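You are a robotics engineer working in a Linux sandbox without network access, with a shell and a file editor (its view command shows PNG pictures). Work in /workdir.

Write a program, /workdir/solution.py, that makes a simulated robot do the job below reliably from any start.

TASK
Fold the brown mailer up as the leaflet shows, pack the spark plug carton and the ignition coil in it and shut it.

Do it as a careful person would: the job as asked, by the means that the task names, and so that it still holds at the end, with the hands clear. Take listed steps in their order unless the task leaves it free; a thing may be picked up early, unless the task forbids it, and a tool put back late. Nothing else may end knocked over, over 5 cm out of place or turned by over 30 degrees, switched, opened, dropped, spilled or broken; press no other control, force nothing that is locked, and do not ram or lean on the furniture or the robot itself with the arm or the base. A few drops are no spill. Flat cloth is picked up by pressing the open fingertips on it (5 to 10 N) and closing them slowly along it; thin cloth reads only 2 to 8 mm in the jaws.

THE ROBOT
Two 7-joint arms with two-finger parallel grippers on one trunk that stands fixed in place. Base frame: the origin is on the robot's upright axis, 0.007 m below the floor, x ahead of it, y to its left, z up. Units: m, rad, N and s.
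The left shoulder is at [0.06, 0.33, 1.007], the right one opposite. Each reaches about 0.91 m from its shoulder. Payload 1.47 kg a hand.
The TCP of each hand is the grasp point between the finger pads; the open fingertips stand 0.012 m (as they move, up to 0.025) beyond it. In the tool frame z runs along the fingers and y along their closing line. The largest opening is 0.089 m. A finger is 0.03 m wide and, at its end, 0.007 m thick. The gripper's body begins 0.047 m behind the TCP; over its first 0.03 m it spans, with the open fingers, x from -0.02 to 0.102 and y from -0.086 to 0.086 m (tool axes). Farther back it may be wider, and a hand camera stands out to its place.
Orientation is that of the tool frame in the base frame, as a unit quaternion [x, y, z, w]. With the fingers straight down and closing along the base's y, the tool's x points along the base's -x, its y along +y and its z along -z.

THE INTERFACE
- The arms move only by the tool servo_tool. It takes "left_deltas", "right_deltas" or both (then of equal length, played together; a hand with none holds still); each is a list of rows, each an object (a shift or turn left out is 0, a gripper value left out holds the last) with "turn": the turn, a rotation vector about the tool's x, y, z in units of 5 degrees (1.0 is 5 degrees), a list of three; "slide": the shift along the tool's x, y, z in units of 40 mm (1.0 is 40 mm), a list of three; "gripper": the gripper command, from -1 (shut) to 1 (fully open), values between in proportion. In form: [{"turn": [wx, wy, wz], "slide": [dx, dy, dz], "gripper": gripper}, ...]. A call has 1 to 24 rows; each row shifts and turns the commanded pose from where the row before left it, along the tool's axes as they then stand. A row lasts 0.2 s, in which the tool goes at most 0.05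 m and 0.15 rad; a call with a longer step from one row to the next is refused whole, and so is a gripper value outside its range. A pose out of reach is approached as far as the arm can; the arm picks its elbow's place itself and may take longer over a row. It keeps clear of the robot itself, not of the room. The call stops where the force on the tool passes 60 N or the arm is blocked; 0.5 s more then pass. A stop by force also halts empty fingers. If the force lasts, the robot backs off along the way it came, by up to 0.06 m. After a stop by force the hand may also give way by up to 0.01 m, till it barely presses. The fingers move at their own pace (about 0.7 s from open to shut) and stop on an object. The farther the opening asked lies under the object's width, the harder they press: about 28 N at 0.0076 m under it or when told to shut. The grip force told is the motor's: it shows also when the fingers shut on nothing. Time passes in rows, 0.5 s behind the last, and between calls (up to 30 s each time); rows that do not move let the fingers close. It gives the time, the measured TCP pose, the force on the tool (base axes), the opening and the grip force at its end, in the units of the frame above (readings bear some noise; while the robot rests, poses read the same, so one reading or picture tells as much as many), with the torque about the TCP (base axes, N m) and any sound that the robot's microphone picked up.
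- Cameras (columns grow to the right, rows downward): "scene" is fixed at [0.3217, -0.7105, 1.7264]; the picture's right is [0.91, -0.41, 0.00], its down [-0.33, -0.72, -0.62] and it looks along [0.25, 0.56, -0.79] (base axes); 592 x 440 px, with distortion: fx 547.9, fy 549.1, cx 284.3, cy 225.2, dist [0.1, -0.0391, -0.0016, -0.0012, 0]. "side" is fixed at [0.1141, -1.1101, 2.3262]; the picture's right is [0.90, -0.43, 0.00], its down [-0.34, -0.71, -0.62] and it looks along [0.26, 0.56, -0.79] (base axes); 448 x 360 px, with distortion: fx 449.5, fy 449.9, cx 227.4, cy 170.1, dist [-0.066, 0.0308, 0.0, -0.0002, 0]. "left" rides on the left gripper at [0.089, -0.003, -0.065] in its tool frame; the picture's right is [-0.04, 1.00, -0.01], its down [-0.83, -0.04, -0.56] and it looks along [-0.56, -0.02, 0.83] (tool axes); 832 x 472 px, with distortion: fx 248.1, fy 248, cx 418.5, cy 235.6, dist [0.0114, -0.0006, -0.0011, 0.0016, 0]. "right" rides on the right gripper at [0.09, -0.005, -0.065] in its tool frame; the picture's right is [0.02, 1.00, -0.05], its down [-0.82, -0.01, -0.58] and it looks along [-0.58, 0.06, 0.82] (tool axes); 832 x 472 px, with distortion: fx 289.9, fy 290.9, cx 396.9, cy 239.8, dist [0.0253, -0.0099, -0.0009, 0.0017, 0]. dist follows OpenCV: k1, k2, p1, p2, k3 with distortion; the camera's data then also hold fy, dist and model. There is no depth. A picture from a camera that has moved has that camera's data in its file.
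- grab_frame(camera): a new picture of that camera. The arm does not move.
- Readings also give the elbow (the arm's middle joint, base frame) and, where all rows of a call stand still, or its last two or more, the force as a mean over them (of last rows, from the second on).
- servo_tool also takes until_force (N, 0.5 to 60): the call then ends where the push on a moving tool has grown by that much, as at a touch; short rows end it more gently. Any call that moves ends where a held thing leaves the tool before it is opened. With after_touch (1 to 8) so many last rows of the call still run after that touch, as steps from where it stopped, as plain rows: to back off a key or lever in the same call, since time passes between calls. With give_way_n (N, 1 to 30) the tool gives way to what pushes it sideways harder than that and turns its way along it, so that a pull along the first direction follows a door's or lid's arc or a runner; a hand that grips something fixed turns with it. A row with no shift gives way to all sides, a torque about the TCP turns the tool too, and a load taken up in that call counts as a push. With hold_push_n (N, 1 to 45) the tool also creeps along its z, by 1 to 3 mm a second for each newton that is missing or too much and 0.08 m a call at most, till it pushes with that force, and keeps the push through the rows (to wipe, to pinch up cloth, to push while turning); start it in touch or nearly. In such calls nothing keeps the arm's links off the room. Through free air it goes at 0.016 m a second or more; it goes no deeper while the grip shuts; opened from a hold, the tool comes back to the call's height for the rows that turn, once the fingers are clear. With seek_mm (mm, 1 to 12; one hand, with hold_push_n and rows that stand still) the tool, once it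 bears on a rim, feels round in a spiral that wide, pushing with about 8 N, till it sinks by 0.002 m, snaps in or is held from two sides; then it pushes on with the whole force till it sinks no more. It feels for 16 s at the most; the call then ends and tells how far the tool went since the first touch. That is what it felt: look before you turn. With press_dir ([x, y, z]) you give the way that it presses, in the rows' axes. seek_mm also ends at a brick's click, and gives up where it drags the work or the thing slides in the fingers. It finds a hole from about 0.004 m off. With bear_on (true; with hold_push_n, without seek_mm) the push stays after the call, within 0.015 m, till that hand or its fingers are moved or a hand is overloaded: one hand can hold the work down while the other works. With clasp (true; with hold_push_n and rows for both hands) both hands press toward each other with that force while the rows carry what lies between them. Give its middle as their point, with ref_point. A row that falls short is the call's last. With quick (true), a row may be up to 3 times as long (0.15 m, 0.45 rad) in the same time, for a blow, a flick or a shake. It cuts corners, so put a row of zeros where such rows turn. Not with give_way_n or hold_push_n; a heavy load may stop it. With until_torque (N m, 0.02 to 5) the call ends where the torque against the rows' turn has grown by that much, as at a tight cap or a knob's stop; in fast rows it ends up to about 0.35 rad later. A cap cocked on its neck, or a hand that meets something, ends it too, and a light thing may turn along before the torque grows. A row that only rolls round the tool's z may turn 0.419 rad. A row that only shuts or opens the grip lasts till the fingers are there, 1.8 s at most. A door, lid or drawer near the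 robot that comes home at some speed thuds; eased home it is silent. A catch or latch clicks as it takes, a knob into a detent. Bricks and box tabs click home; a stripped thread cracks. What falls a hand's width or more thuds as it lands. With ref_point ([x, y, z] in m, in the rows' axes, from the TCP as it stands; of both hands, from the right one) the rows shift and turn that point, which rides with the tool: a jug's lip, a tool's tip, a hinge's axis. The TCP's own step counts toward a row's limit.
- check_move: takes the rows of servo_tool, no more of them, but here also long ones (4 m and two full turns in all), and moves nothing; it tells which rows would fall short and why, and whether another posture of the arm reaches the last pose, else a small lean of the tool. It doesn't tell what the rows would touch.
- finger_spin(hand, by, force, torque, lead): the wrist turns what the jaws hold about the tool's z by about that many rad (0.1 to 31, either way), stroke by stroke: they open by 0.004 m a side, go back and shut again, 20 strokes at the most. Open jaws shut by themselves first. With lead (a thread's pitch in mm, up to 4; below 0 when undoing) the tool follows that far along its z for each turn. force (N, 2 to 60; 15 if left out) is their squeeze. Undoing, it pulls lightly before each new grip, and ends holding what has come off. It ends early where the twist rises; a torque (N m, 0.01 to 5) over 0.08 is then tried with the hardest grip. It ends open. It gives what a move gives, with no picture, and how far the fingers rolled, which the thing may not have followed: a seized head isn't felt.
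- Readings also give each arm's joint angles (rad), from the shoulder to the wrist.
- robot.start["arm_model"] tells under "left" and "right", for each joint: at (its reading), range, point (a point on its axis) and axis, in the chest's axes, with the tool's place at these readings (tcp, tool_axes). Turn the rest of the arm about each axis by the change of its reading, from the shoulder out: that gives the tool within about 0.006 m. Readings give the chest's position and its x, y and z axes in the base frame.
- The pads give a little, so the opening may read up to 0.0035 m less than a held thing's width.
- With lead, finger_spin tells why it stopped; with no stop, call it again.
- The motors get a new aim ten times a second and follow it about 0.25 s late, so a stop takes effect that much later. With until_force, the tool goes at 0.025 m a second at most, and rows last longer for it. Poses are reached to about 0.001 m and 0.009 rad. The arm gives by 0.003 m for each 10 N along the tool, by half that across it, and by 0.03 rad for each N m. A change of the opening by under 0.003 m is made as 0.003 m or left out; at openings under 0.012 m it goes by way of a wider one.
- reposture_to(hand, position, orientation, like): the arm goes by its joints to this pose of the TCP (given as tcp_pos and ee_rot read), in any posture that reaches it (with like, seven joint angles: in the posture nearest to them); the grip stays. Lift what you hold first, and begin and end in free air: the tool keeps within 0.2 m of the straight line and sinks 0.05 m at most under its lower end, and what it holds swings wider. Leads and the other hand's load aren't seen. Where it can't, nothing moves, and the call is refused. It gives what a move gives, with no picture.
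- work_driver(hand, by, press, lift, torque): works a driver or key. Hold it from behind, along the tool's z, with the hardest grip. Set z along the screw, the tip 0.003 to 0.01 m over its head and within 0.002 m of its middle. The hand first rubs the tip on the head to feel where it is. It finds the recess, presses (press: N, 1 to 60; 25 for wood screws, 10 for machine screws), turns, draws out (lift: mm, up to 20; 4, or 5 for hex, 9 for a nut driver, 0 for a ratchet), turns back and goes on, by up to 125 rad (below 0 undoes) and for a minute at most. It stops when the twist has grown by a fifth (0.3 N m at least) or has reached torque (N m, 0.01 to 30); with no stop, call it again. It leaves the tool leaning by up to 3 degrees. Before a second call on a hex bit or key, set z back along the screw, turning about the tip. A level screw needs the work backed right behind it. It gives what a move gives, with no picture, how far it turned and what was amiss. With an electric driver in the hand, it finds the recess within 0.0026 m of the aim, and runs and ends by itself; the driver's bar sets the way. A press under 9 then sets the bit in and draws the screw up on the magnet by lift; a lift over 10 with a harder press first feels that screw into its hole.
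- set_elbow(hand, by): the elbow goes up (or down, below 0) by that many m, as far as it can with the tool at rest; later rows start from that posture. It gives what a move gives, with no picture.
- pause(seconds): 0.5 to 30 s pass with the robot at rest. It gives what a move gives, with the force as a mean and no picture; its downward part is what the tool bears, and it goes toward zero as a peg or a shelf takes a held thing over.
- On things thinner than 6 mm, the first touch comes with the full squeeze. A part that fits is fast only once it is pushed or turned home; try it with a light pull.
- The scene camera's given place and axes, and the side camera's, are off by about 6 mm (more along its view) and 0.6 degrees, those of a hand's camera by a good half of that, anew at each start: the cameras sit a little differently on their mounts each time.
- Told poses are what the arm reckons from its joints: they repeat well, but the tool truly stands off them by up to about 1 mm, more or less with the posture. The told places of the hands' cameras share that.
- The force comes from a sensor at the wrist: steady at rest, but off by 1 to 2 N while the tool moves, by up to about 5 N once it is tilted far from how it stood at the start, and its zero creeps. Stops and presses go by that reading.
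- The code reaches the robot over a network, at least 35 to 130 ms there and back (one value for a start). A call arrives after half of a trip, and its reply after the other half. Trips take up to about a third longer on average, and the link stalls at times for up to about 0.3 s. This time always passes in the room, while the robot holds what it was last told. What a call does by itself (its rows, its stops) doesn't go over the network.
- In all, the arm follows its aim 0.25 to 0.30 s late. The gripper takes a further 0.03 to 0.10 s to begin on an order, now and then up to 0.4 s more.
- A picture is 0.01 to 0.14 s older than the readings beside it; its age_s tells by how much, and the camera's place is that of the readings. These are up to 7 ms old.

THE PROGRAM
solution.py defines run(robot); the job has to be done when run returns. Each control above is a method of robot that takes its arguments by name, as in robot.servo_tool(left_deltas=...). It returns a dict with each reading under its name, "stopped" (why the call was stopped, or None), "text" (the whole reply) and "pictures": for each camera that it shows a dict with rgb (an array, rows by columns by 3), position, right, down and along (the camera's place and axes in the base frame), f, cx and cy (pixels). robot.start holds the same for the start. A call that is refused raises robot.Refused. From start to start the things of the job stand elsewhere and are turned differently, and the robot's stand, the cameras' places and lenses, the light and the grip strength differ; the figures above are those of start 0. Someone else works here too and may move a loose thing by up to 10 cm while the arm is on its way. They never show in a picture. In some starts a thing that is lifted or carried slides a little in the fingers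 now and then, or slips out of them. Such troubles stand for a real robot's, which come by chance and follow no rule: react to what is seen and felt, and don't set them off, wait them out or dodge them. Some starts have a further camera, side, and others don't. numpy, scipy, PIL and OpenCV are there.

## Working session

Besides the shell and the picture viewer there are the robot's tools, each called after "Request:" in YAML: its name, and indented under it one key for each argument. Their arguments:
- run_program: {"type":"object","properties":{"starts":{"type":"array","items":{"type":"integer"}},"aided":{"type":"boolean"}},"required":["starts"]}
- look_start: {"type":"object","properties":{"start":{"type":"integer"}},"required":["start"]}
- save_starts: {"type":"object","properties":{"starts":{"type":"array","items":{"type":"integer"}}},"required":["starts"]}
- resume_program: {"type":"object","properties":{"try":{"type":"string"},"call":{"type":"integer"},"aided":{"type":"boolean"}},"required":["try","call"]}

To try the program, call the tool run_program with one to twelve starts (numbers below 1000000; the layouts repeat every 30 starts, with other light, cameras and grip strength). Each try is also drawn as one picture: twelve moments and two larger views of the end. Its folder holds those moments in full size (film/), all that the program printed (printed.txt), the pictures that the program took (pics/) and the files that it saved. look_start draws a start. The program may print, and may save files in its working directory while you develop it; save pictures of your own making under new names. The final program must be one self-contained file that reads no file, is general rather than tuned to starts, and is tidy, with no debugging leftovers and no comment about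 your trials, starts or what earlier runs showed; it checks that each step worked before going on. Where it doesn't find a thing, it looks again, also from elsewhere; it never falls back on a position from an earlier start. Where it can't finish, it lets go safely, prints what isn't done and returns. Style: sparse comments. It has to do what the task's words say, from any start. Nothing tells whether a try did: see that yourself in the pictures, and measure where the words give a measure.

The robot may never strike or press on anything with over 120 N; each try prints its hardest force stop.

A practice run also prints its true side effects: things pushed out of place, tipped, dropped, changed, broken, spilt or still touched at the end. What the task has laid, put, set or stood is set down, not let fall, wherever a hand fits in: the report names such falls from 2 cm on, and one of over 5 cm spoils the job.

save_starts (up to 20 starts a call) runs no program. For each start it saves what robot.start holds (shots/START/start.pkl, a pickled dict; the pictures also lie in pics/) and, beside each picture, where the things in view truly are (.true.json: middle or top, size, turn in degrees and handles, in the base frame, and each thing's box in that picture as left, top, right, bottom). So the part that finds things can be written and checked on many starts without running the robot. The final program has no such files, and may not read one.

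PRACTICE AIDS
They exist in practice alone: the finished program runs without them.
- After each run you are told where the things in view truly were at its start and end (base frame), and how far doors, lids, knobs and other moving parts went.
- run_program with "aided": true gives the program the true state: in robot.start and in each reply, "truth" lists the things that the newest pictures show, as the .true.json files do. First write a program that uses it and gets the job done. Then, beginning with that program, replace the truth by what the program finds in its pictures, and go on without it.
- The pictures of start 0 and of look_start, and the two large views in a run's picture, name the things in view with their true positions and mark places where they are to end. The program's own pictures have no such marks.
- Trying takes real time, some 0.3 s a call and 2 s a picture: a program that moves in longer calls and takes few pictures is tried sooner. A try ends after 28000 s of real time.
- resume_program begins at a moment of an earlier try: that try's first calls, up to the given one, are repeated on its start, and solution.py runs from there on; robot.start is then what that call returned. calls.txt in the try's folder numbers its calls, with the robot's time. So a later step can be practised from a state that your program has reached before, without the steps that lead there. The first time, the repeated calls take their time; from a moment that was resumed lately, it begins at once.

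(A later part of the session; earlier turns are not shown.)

Request:
run_program:
  starts: [23,53,98,116,117,119]
  aided: true

```text
start 23: the program ran to its end; ended at 982 s after 626 calls; force stops 0; side effects: none; picture: runs/054_start23/film.png
truly, at the start (base frame, m): brown mailer middle [0.518, 0.278, 0.746], turned -56.0 degrees; spark plug carton middle [0.343, 0.642, 0.757], turned 69.0 degrees; brown mailer inside top [0.521, 0.28, 0.747], turned -56.0 degrees; ignition coil middle [0.841, 0.071, 0.755], turned 174.0 degrees; brown mailer left inner wall middle [0.419, 0.424, 0.746], turned to 0.0 degrees (shut 90.0, open 0.0); brown mailer left wall top middle [0.436, 0.399, 0.746], turned to 0.0 degrees (shut 90.0, open 0.0); brown mailer left front ear middle [0.388, 0.324, 0.746], turned to -0.0 degrees (shut 90.0, open 0.0); brown mailer left outer wall middle [0.452, 0.375, 0.746], turned to -0.0 degrees (shut 90.0, open 0.0); brown mailer left back ear middle [0.523, 0.416, 0.746], turned to 0.0 degrees (shut 90.0, open 0.0); brown mailer front wall middle [0.449, 0.231, 0.746], turned to 0.0 degrees (shut 90.0, open 0.0); brown mailer left lid wing middle [0.6, 0.454, 0.746], turned to 0.0 degrees (shut 90.0, open 0.0); brown mailer back wall middle [0.587, 0.325, 0.746], turned to -0.0 degrees (shut 90.0, open 0.0)
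truly, at the end (base frame, m): brown mailer middle [0.584, 0.192, 0.746], turned -87.0 degrees; spark plug carton middle [0.343, 0.642, 0.757], turned 69.0 degrees; brown mailer inside top [0.588, 0.192, 0.747], turned -87.0 degrees; ignition coil middle [0.489, 0.542, 0.755], turned 135.0 degrees; brown mailer left lid wing middle [0.656, 0.295, 0.855], turned to 0.2 degrees (shut 90.0, open 0.0); brown mailer left inner wall middle [0.577, 0.343, 0.786], turned to 58.5 degrees (shut 90.0, open 0.0); brown mailer left wall top middle [0.577, 0.337, 0.758], turned to 12.8 degrees (shut 90.0, open 0.0); brown mailer left front ear middle [0.545, 0.282, 0.773], turned to 77.3 degrees (shut 90.0, open 0.0); brown mailer left back ear middle [0.618, 0.291, 0.775], turned to 62.7 degrees (shut 90.0, open 0.0); brown mailer left outer wall middle [0.578, 0.308, 0.751], turned to 11.7 degrees (shut 90.0, open 0.0); brown mailer tuck flap middle [0.674, 0.196, 0.931], turned to 1.0 degrees (shut 90.0, open 0.0); brown mailer lid middle [0.66, 0.195, 0.853], turned to -0.5 degrees (shut 90.0, open 0.0); brown mailer right inner wall middle [0.591, 0.015, 0.748], turned to 1.1 degrees (shut 90.0, open 0.0); brown mailer front wall middle [0.525, 0.189, 0.772], turned to 85.2 degrees (shut 90.0, open 0.0); brown mailer back wall middle [0.645, 0.194, 0.773], turned to 79.7 degrees (shut 90.0, open 0.0); brown mailer right lid wing middle [0.664, 0.095, 0.855], turned to 0.0 degrees (shut 90.0, open 0.0)
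truly, parts that move: brown mailer left inner wall turns from 90 (shut) to 0 (open) degrees: 0 at the start, 0 to 119.4 on the way, 58.5 at the end; brown mailer left wall top turns from 90 (shut) to 0 (open) degrees: 0 at the start, -0.3 to 70.7 on the way, 12.8 at the end; brown mailer left front ear turns from 90 (shut) to 0 (open) degrees: -0 at the start, -20.5 to 141 on the way, 77.3 at the end; brown mailer left outer wall turns from 90 (shut) to 0 (open) degrees: -0 at the start, -0 to 90.6 on the way, 11.7 at the end; brown mailer left back ear turns from 90 (shut) to 0 (open) degrees: 0 at the start, -35.8 to 138.6 on the way, 62.7 at the end; brown mailer front wall turns from 90 (shut) to 0 (open) degrees: 0 at the start, 0 to 144.7 on the way, 85.2 at the end; brown mailer left lid wing turns from 90 (shut) to 0 (open) degrees: 0 at the start, 0 to 0.2 on the way, 0.2 at the end; brown mailer back wall turns from 90 (shut) to 0 (open) degrees: -0 at the start, -0 to 152 on the way, 79.7 at the end
crease the back wall: a move was stopped: stopped in row 23 (left hand): the arm was blocked (forearm on something outside); the commanded pose is now the measured one
drawing back: a move was stopped: stopped in row 4 (left hand): the arm was blocked; the commanded pose is now the measured one
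fold the left side wall: the fold stands at 50 degrees
fold the left side wall: the mailer is not seen where it should be
fold the left side wall: the fold stands at -0 degrees
fold the left side wall: the fold stands at -0 degrees
fold the left side wall: the fold stands at -0 degrees
Not done: fold the left side wall, fold the right side wall, pack the carton, pack the coil, fold the tuck flap, fold the right wing, fold the left wing, shut the lid

start 53: the program ran to its end; ended at 986 s after 615 calls; force stops 0; side effects: none; picture: runs/054_start53/film.png
truly, at the start (base frame, m): brown mailer middle [0.518, 0.278, 0.746], turned -56.0 degrees; spark plug carton middle [0.343, 0.642, 0.757], turned 69.0 degrees; brown mailer inside top [0.521, 0.28, 0.747], turned -56.0 degrees; ignition coil middle [0.841, 0.071, 0.755], turned 174.0 degrees; brown mailer left inner wall middle [0.419, 0.424, 0.746], turned to 0.0 degrees (shut 90.0, open 0.0); brown mailer left wall top middle [0.436, 0.399, 0.746], turned to 0.0 degrees (shut 90.0, open 0.0); brown mailer left outer wall middle [0.452, 0.375, 0.746], turned to -0.0 degrees (shut 90.0, open 0.0); brown mailer left back ear middle [0.523, 0.416, 0.746], turned to 0.0 degrees (shut 90.0, open 0.0); brown mailer left front ear middle [0.388, 0.324, 0.746], turned to -0.0 degrees (shut 90.0, open 0.0); brown mailer left lid wing middle [0.6, 0.454, 0.746], turned to 0.0 degrees (shut 90.0, open 0.0); brown mailer back wall middle [0.587, 0.325, 0.746], turned to -0.0 degrees (shut 90.0, open 0.0)
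truly, at the end (base frame, m): brown mailer middle [0.585, 0.195, 0.746], turned -89.0 degrees; spark plug carton middle [0.593, 0.225, 0.759], turned -177.0 degrees; brown mailer inside top [0.589, 0.195, 0.747], turned -89.0 degrees; ignition coil middle [0.593, 0.169, 0.758], turned -178.0 degrees; brown mailer left wall top middle [0.584, 0.282, 0.8], turned to 82.7 degrees (shut 90.0, open 0.0); brown mailer left outer wall middle [0.584, 0.285, 0.773], turned to 89.5 degrees (shut 90.0, open 0.0); brown mailer left front ear middle [0.552, 0.282, 0.772], turned to 89.5 degrees (shut 90.0, open 0.0); brown mailer left lid wing middle [0.583, 0.275, 0.778], turned to 90.7 degrees (shut 90.0, open 0.0); brown mailer left inner wall middle [0.584, 0.279, 0.774], turned to 96.5 degrees (shut 90.0, open 0.0); brown mailer left back ear middle [0.615, 0.282, 0.771], turned to 89.5 degrees (shut 90.0, open 0.0); brown mailer lid middle [0.585, 0.195, 0.798], turned to 91.3 degrees (shut 90.0, open 0.0); brown mailer front wall middle [0.528, 0.195, 0.772], turned to 89.3 degrees (shut 90.0, open 0.0); brown mailer tuck flap middle [0.531, 0.195, 0.772], turned to 88.2 degrees (shut 90.0, open 0.0); brown mailer back wall middle [0.64, 0.196, 0.773], turned to 91.0 degrees (shut 90.0, open 0.0); leaflet middle [0.798, 0.591, 0.877], turned -44.0 degrees; brown mailer right wall top middle [0.586, 0.108, 0.8], turned to 84.0 degrees (shut 90.0, open 0.0)
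truly, parts that move: brown mailer left inner wall turns from 90 (shut) to 0 (open) degrees: 0 at the start, -0.1 to 118.5 on the way, 96.5 at the end; brown mailer left wall top turns from 90 (shut) to 0 (open) degrees: 0 at the start, -0.2 to 83.1 on the way, 82.7 at the end; brown mailer left outer wall turns from 90 (shut) to 0 (open) degrees: -0 at the start, -0 to 90.5 on the way, 89.5 at the end; brown mailer left back ear turns from 90 (shut) to 0 (open) degrees: 0 at the start, -32.6 to 139.7 on the way, 89.5 at the end; brown mailer left front ear turns from 90 (shut) to 0 (open) degrees: -0 at the start, -27.7 to 141.3 on the way, 89.5 at the end; brown mailer left lid wing turns from 90 (shut) to 0 (open) degrees: 0 at the start, 0 to 154.5 on the way, 90.7 at the end; brown mailer back wall turns from 90 (shut) to 0 (open) degrees: -0 at the start, -0 to 151.3 on the way, 91 at the end; brown mailer right front ear turns from 90 (shut) to 0 (open) degrees: -0 at the start, -27.7 to 142.8 on the way, 89.5 at the end
crease the back wall: a move was stopped: stopped in row 23 (left hand): the arm was blocked (forearm on something outside); the commanded pose is now the measured one
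drawing back: a move was stopped: stopped in row 5 (left hand): the arm was blocked; the commanded pose is now the measured one
shut the lid: the lid does not stay shut
shut the lid: the lid stands ajar
shut the lid: the lid stands ajar
shut the lid: the lid stands ajar
shut the lid: the lid stands ajar
Not done: shut the lid

start 98: the program ran to its end; ended at 747 s after 446 calls; force stops 0; side effects: none; picture: runs/054_start98/film.png
truly, at the start (base frame, m): brown mailer middle [0.582, -0.1, 0.74], turned -33.0 degrees; spark plug carton middle [0.531, -0.436, 0.753], turned 13.0 degrees; brown mailer inside top [0.584, -0.097, 0.741], turned -33.0 degrees; ignition coil middle [0.541, 0.256, 0.749], turned -146.0 degrees; brown mailer front wall middle [0.537, -0.169, 0.74], turned to 0.0 degrees (shut 90.0, open 0.0); brown mailer left front ear middle [0.444, -0.108, 0.74], turned to -0.0 degrees (shut 90.0, open 0.0); brown mailer right front ear middle [0.63, -0.23, 0.74], turned to -0.0 degrees (shut 90.0, open 0.0); brown mailer left outer wall middle [0.484, -0.036, 0.74], turned to -0.0 degrees (shut 90.0, open 0.0); brown mailer left wall top middle [0.459, -0.019, 0.74], turned to -0.0 degrees (shut 90.0, open 0.0); brown mailer left inner wall middle [0.434, -0.003, 0.74], turned to -0.0 degrees (shut 90.0, open 0.0); brown mailer right outer wall middle [0.68, -0.164, 0.74], turned to -0.0 degrees (shut 90.0, open 0.0); brown mailer right wall top middle [0.705, -0.181, 0.74], turned to 0.0 degrees (shut 90.0, open 0.0); brown mailer left back ear middle [0.534, 0.03, 0.74], turned to 0.0 degrees (shut 90.0, open 0.0); brown mailer right inner wall middle [0.73, -0.197, 0.74], turned to 0.0 degrees (shut 90.0, open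 0.0); brown mailer back wall middle [0.628, -0.03, 0.74], turned to -0.0 degrees (shut 90.0, open 0.0); brown mailer left lid wing middle [0.59, 0.095, 0.74], turned to 0.0 degrees (shut 90.0, open 0.0)
truly, at the end (base frame, m): brown mailer middle [0.551, -0.077, 0.74], turned -97.0 degrees; brown mailer inside top [0.555, -0.077, 0.741], turned -97.0 degrees; ignition coil middle [0.564, -0.054, 0.752], turned -7.0 degrees; brown mailer right wall top middle [0.541, -0.163, 0.795], turned to 83.4 degrees (shut 90.0, open 0.0); brown mailer left wall top middle [0.562, 0.01, 0.794], turned to 84.8 degrees (shut 90.0, open 0.0); brown mailer right lid wing middle [0.541, -0.155, 0.772], turned to 91.8 degrees (shut 90.0, open 0.0); brown mailer left lid wing middle [0.561, 0.001, 0.772], turned to 94.1 degrees (shut 90.0, open 0.0); brown mailer right outer wall middle [0.54, -0.166, 0.767], turned to 89.5 degrees (shut 90.0, open 0.0); brown mailer left outer wall middle [0.563, 0.012, 0.767], turned to 89.5 degrees (shut 90.0, open 0.0); brown mailer right inner wall middle [0.541, -0.16, 0.768], turned to 95.8 degrees (shut 90.0, open 0.0); brown mailer left inner wall middle [0.562, 0.006, 0.768], turned to 94.5 degrees (shut 90.0, open 0.0); brown mailer right front ear middle [0.509, -0.159, 0.766], turned to 89.5 degrees (shut 90.0, open 0.0); brown mailer right back ear middle [0.571, -0.167, 0.765], turned to 89.5 degrees (shut 90.0, open 0.0); brown mailer left back ear middle [0.593, 0.006, 0.765], turned to 89.5 degrees (shut 90.0, open 0.0); brown mailer lid middle [0.552, -0.077, 0.792], turned to 91.0 degrees (shut 90.0, open 0.0); brown mailer front wall middle [0.495, -0.07, 0.767], turned to 89.1 degrees (shut 90.0, open 0.0)
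truly, parts that move: brown mailer front wall turns from 90 (shut) to 0 (open) degrees: 0 at the start, -1.9 to 146 on the way, 89.1 at the end; brown mailer left front ear turns from 90 (shut) to 0 (open) degrees: -0 at the start, -24 to 140 on the way, 89.5 at the end; brown mailer right front ear turns from 90 (shut) to 0 (open) degrees: -0 at the start, -24 to 140.8 on the way, 89.5 at the end; brown mailer left outer wall turns from 90 (shut) to 0 (open) degrees: -0 at the start, -0 to 90.5 on the way, 89.5 at the end; brown mailer left wall top turns from 90 (shut) to 0 (open) degrees: -0 at the start, -0.3 to 100.5 on the way, 84.8 at the end; brown mailer left inner wall turns from 90 (shut) to 0 (open) degrees: -0 at the start, -0 to 107.6 on the way, 94.5 at the end; brown mailer right outer wall turns from 90 (shut) to 0 (open) degrees: -0 at the start, -0 to 90.5 on the way, 89.5 at the end; brown mailer right wall top turns from 90 (shut) to 0 (open) degrees: 0 at the start, -0.1 to 101.3 on the way, 83.4 at the end
The mailer is folded, packed and shut.

start 116: the program ran to its end; ended at 529 s after 315 calls; force stops 0; side effects: none; picture: runs/054_start116/film.png
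truly, at the start (base frame, m): brown mailer middle [0.598, -0.106, 0.74], turned -18.0 degrees; spark plug carton middle [0.636, 0.399, 0.751], turned -85.0 degrees; brown mailer inside top [0.599, -0.102, 0.741], turned -18.0 degrees; ignition coil middle [0.616, -0.319, 0.75], turned -82.0 degrees; brown mailer left lid wing middle [0.554, 0.084, 0.74], turned to 0.0 degrees (shut 90.0, open 0.0); brown mailer left back ear middle [0.517, 0.006, 0.74], turned to 0.0 degrees (shut 90.0, open 0.0); brown mailer left inner wall middle [0.43, -0.052, 0.74], turned to -0.0 degrees (shut 90.0, open 0.0); brown mailer left wall top middle [0.458, -0.061, 0.74], turned to -0.0 degrees (shut 90.0, open 0.0); brown mailer left outer wall middle [0.486, -0.07, 0.74], turned to -0.0 degrees (shut 90.0, open 0.0); brown mailer lid middle [0.649, 0.052, 0.74], turned to -0.0 degrees (shut 90.0, open 0.0); brown mailer back wall middle [0.624, -0.027, 0.74], turned to -0.0 degrees (shut 90.0, open 0.0); brown mailer tuck flap middle [0.673, 0.126, 0.74], turned to -0.0 degrees (shut 90.0, open 0.0); brown mailer left front ear middle [0.467, -0.15, 0.74], turned to -0.0 degrees (shut 90.0, open 0.0); brown mailer right lid wing middle [0.744, 0.022, 0.74], turned to 0.0 degrees (shut 90.0, open 0.0); brown mailer front wall middle [0.572, -0.185, 0.74], turned to 0.0 degrees (shut 90.0, open 0.0); brown mailer right back ear middle [0.729, -0.062, 0.74], turned to 0.0 degrees (shut 90.0, open 0.0)
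truly, at the end (base frame, m): brown mailer middle [0.592, -0.117, 0.74], turned -88.0 degrees; spark plug carton middle [0.636, 0.399, 0.751], turned -85.0 degrees; brown mailer inside top [0.596, -0.117, 0.741], turned -88.0 degrees; ignition coil middle [0.553, -0.368, 0.75], turned -89.0 degrees; brown mailer right lid wing middle [0.664, -0.214, 0.831], turned to -0.5 degrees (shut 90.0, open 0.0); brown mailer tuck flap middle [0.627, -0.116, 0.901], turned to -0.7 degrees (shut 90.0, open 0.0); brown mailer right front ear middle [0.534, -0.23, 0.765], turned to -12.8 degrees (shut 90.0, open 0.0); brown mailer right inner wall middle [0.599, -0.294, 0.74], turned to -0.0 degrees (shut 90.0, open 0.0); brown mailer right wall top middle [0.598, -0.264, 0.74], turned to 0.0 degrees (shut 90.0, open 0.0); brown mailer right outer wall middle [0.597, -0.234, 0.74], turned to 0.0 degrees (shut 90.0, open 0.0); brown mailer right back ear middle [0.67, -0.226, 0.759], turned to 0.0 degrees (shut 90.0, open 0.0); brown mailer lid middle [0.661, -0.115, 0.83], turned to 68.1 degrees (shut 90.0, open 0.0); brown mailer front wall middle [0.535, -0.119, 0.767], turned to 87.5 degrees (shut 90.0, open 0.0); brown mailer back wall middle [0.667, -0.114, 0.76], turned to 47.7 degrees (shut 90.0, open 0.0); brown mailer left lid wing middle [0.657, -0.015, 0.831], turned to -0.7 degrees (shut 90.0, open 0.0); brown mailer left inner wall middle [0.586, 0.059, 0.74], turned to 0.3 degrees (shut 90.0, open 0.0)
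truly, parts that move: brown mailer left lid wing turns from 90 (shut) to 0 (open) degrees: 0 at the start, -4.6 to 0.2 on the way, -0.7 at the end; brown mailer left back ear turns from 90 (shut) to 0 (open) degrees: 0 at the start, -1.6 to 0.7 on the way, -1.4 at the end; brown mailer left inner wall turns from 90 (shut) to 0 (open) degrees: -0 at the start, -0.3 to 0.4 on the way, 0.3 at the end; brown mailer left wall top turns from 90 (shut) to 0 (open) degrees: -0 at the start, -0.3 to 4.7 on the way, -0.1 at the end; brown mailer left outer wall turns from 90 (shut) to 0 (open) degrees: -0 at the start, -0.3 to 2.2 on the way, 0 at the end; brown mailer lid turns from 90 (shut) to 0 (open) degrees: -0 at the start, -0.1 to 104.6 on the way, 68.1 at the end; brown mailer back wall turns from 90 (shut) to 0 (open) degrees: -0 at the start, -0 to 85.9 on the way, 47.7 at the end; brown mailer tuck flap turns from 90 (shut) to 0 (open) degrees: -0 at the start, -5.9 to 1.4 on the way, -0.7 at the end
fold the back wall: the mailer is not seen where it should be
fold the back wall: the mailer has moved
fold the back wall: the mailer has moved
fold the back wall: the mailer has moved
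fold the back wall: the mailer is not seen where it should be
Not done: fold the back wall, fold the right ears, fold the left ears, fold the left side wall, fold the right side wall, pack the carton, pack the coil, fold the tuck flap, fold the right wing, fold the left wing, shut the lid

start 117: the program ran to its end; ended at 1038 s after 644 calls; force stops 0; side effects: none; picture: runs/054_start117/film.png
truly, at the start (base frame, m): brown mailer middle [0.588, -0.014, 0.741], turned 122.0 degrees; spark plug carton middle [0.635, -0.336, 0.752], turned 40.0 degrees; brown mailer inside top [0.584, -0.016, 0.742], turned 122.0 degrees; ignition coil middle [0.501, 0.39, 0.751], turned 127.0 degrees; brown mailer left lid wing middle [0.5, -0.188, 0.741], turned to 0.0 degrees (shut 90.0, open 0.0); brown mailer lid middle [0.448, -0.103, 0.741], turned to -0.0 degrees (shut 90.0, open 0.0); brown mailer tuck flap middle [0.381, -0.145, 0.741], turned to -0.0 degrees (shut 90.0, open 0.0); brown mailer left back ear middle [0.578, -0.152, 0.741], turned to 0.0 degrees (shut 90.0, open 0.0); brown mailer back wall middle [0.517, -0.059, 0.741], turned to -0.0 degrees (shut 90.0, open 0.0); brown mailer right inner wall middle [0.493, 0.135, 0.741], turned to 0.0 degrees (shut 90.0, open 0.0); brown mailer right wall top middle [0.509, 0.11, 0.741], turned to 0.0 degrees (shut 90.0, open 0.0); brown mailer right outer wall middle [0.525, 0.085, 0.741], turned to -0.0 degrees (shut 90.0, open 0.0); brown mailer right back ear middle [0.459, 0.036, 0.741], turned to 0.0 degrees (shut 90.0, open 0.0); brown mailer right lid wing middle [0.393, -0.02, 0.741], turned to 0.0 degrees (shut 90.0, open 0.0); brown mailer left outer wall middle [0.65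, -0.113, 0.741], turned to -0.0 degrees (shut 90.0, open 0.0); brown mailer right front ear middle [0.597, 0.124, 0.741], turned to -0.0 degrees (shut 90.0, open 0.0)
truly, at the end (base frame, m): brown mailer middle [0.553, 0.006, 0.741], turned -92.0 degrees; spark plug carton middle [0.561, -0.025, 0.755], turned 178.0 degrees; brown mailer inside top [0.557, 0.005, 0.742], turned -92.0 degrees; ignition coil middle [0.559, 0.033, 0.754], turned -2.0 degrees; brown mailer left wall top middle [0.557, 0.093, 0.796], turned to 82.8 degrees (shut 90.0, open 0.0); brown mailer right wall top middle [0.55, -0.081, 0.796], turned to 84.5 degrees (shut 90.0, open 0.0); brown mailer left lid wing middle [0.556, 0.086, 0.773], turned to 88.9 degrees (shut 90.0, open 0.0); brown mailer right lid wing middle [0.549, -0.074, 0.773], turned to 88.9 degrees (shut 90.0, open 0.0); brown mailer left outer wall middle [0.557, 0.095, 0.769], turned to 89.5 degrees (shut 90.0, open 0.0); brown mailer right outer wall middle [0.55, -0.084, 0.769], turned to 89.5 degrees (shut 90.0, open 0.0); brown mailer left inner wall middle [0.556, 0.089, 0.77], turned to 96.4 degrees (shut 90.0, open 0.0); brown mailer left front ear middle [0.525, 0.094, 0.767], turned to 89.5 degrees (shut 90.0, open 0.0); brown mailer right inner wall middle [0.55, -0.078, 0.77], turned to 94.7 degrees (shut 90.0, open 0.0); brown mailer left back ear middle [0.588, 0.091, 0.767], turned to 89.5 degrees (shut 90.0, open 0.0); brown mailer right back ear middle [0.581, -0.082, 0.767], turned to 89.5 degrees (shut 90.0, open 0.0); brown mailer lid middle [0.553, 0.006, 0.794], turned to 91.1 degrees (shut 90.0, open 0.0)
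truly, parts that move: brown mailer left lid wing turns from 90 (shut) to 0 (open) degrees: 0 at the start, 0 to 149.3 on the way, 88.9 at the end; brown mailer lid turns from 90 (shut) to 0 (open) degrees: -0 at the start, -4.4 to 91.1 on the way, 91.1 at the end; brown mailer tuck flap turns from 90 (shut) to 0 (open) degrees: -0 at the start, -0 to 117.7 on the way, 88.5 at the end; brown mailer left back ear turns from 90 (shut) to 0 (open) degrees: 0 at the start, -34.3 to 139.2 on the way, 89.5 at the end; brown mailer back wall turns from 90 (shut) to 0 (open) degrees: -0 at the start, -0 to 151.5 on the way, 91.2 at the end; brown mailer right inner wall turns from 90 (shut) to 0 (open) degrees: 0 at the start, -0.1 to 107 on the way, 94.7 at the end; brown mailer right wall top turns from 90 (shut) to 0 (open) degrees: 0 at the start, -0.2 to 101.1 on the way, 84.5 at the end; brown mailer right outer wall turns from 90 (shut) to 0 (open) degrees: -0 at the start, -0.2 to 90.4 on the way, 89.5 at the end
pack the carton: a move was stopped: stopped in row 8 (right hand): the held thing left the tool; the commanded pose is now the measured one
pack the coil: a move was stopped: stopped in row 10 (left hand): the held thing left the tool; the commanded pose is now the measured one
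The mailer is folded, packed and shut.

start 119: the program ran to its end; ended at 1031 s after 677 calls; force stops 0; side effects: none; picture: runs/054_start119/film.png
truly, at the start (base frame, m): brown mailer middle [0.597, -0.024, 0.74], turned -151.0 degrees; spark plug carton middle [0.687, -0.374, 0.751], turned -3.0 degrees; brown mailer inside top [0.598, -0.028, 0.741], turned -151.0 degrees; ignition coil middle [0.588, 0.223, 0.749], turned -57.0 degrees; brown mailer right lid wing middle [0.59, -0.219, 0.74], turned to 0.0 degrees (shut 90.0, open 0.0); brown mailer front wall middle [0.556, 0.048, 0.74], turned to 0.0 degrees (shut 90.0, open 0.0); brown mailer right front ear middle [0.459, -0.006, 0.74], turned to -0.0 degrees (shut 90.0, open 0.0); brown mailer right back ear middle [0.539, -0.15, 0.74], turned to 0.0 degrees (shut 90.0, open 0.0); brown mailer tuck flap middle [0.715, -0.238, 0.74], turned to -0.0 degrees (shut 90.0, open 0.0); brown mailer lid middle [0.677, -0.169, 0.74], turned to -0.0 degrees (shut 90.0, open 0.0); brown mailer left front ear middle [0.654, 0.101, 0.74], turned to -0.0 degrees (shut 90.0, open 0.0); brown mailer right inner wall middle [0.442, -0.11, 0.74], turned to -0.0 degrees (shut 90.0, open 0.0); brown mailer right wall top middle [0.468, -0.096, 0.74], turned to -0.0 degrees (shut 90.0, open 0.0); brown mailer right outer wall middle [0.494, -0.081, 0.74], turned to -0.0 degrees (shut 90.0, open 0.0); brown mailer back wall middle [0.637, -0.098, 0.74], turned to -0.0 degrees (shut 90.0, open 0.0); brown mailer left outer wall middle [0.699, 0.032, 0.74], turned to -0.0 degrees (shut 90.0, open 0.0)
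truly, at the end (base frame, m): brown mailer middle [0.541, -0.046, 0.74], turned -87.0 degrees; spark plug carton middle [0.687, -0.374, 0.751], turned -3.0 degrees; brown mailer inside top [0.545, -0.046, 0.741], turned -87.0 degrees; ignition coil middle [0.584, 0.342, 0.749], turned -45.0 degrees; brown mailer left inner wall middle [0.534, 0.107, 0.779], turned to 54.9 degrees (shut 90.0, open 0.0); brown mailer left lid wing middle [0.609, 0.058, 0.849], turned to 0.1 degrees (shut 90.0, open 0.0); brown mailer right lid wing middle [0.618, -0.142, 0.851], turned to 0.0 degrees (shut 90.0, open 0.0); brown mailer right inner wall middle [0.549, -0.222, 0.74], turned to 1.3 degrees (shut 90.0, open 0.0); brown mailer left wall top middle [0.535, 0.1, 0.752], turned to 12.5 degrees (shut 90.0, open 0.0); brown mailer right wall top middle [0.548, -0.193, 0.74], turned to 1.2 degrees (shut 90.0, open 0.0); brown mailer left back ear middle [0.575, 0.054, 0.768], turned to 63.4 degrees (shut 90.0, open 0.0); brown mailer left outer wall middle [0.536, 0.071, 0.745], turned to 11.9 degrees (shut 90.0, open 0.0); brown mailer left front ear middle [0.505, 0.043, 0.766], turned to 82.3 degrees (shut 90.0, open 0.0); brown mailer right back ear middle [0.582, -0.135, 0.77], turned to 78.7 degrees (shut 90.0, open 0.0); brown mailer right outer wall middle [0.547, -0.163, 0.74], turned to -1.4 degrees (shut 90.0, open 0.0); brown mailer right front ear middle [0.513, -0.134, 0.767], turned to 89.6 degrees (shut 90.0, open 0.0)
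truly, parts that move: brown mailer right lid wing turns from 90 (shut) to 0 (open) degrees: 0 at the start, 0 to 0 on the way, 0 at the end; brown mailer front wall turns from 90 (shut) to 0 (open) degrees: 0 at the start, 0 to 153.9 on the way, 89 at the end; brown mailer right front ear turns from 90 (shut) to 0 (open) degrees: -0 at the start, -52.1 to 155.7 on the way, 89.6 at the end; brown mailer right back ear turns from 90 (shut) to 0 (open) degrees: 0 at the start, -39.1 to 139.2 on the way, 78.7 at the end; brown mailer tuck flap turns from 90 (shut) to 0 (open) degrees: -0 at the start, -0.1 to 0.8 on the way, 0.7 at the end; brown mailer lid turns from 90 (shut) to 0 (open) degrees: -0 at the start, -0.1 to 12.1 on the way, 0.1 at the end; brown mailer left front ear turns from 90 (shut) to 0 (open) degrees: -0 at the start, -52.1 to 144.1 on the way, 82.3 at the end; brown mailer right inner wall turns from 90 (shut) to 0 (open) degrees: -0 at the start, -0 to 2 on the way, 1.3 at the end
fold the right ears: the mailer has moved
fold the left side wall: the fold stands at 52 degrees
fold the left side wall: the fold stands at 10 degrees
fold the left side wall: the fold stands at -0 degrees
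fold the left side wall: the fold stands at 2 degrees
fold the left side wall: the fold stands at 2 degrees
Not done: fold the left side wall, fold the right side wall, pack the carton, pack the coil, fold the tuck flap, fold the right wing, fold the left wing, shut the lid
```

```bash
cd /workdir && wc -l dev/*.py && ls runs | tail -30
```

```text
     7 dev/aid.py
   122 dev/base.py
    90 dev/dbg.py
    18 dev/e1.py
    36 dev/e2.py
    20 dev/e3.py
   264 dev/m0_motion.py
   337 dev/m1_sight.py
    81 dev/m1b_push.py
   319 dev/m2_bench.py
   457 dev/m3_fold.py
    10 dev/m4_run.py
   294 dev/old_m2_fold.py
   164 dev/old_m2_onehand.py
   294 dev/old_m2_v039.py
     1 dev/x_all.py
     5 dev/x_back.py
    11 dev/x_click.py
    10 dev/x_ears.py
     8 dev/x_exp.py
     1 dev/x_len.py
     4 dev/x_lid.py
    13 dev/x_probe.py
    14 dev/x_side.py
    22 dev/x_walls.py
  2602 total
050_start52
050_start58
051_start31
051_start43
051_start58
051_start62
051_start63
051_start65
051_start74
051_start76
051_start80
052_start58
053_start101
053_start102
053_start105
053_start107
053_start108
053_start109
053_start114
053_start115
053_start118
053_start96
053_start98
053_start99
054_start116
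054_start117
054_start119
054_start23
054_start53
054_start98
```

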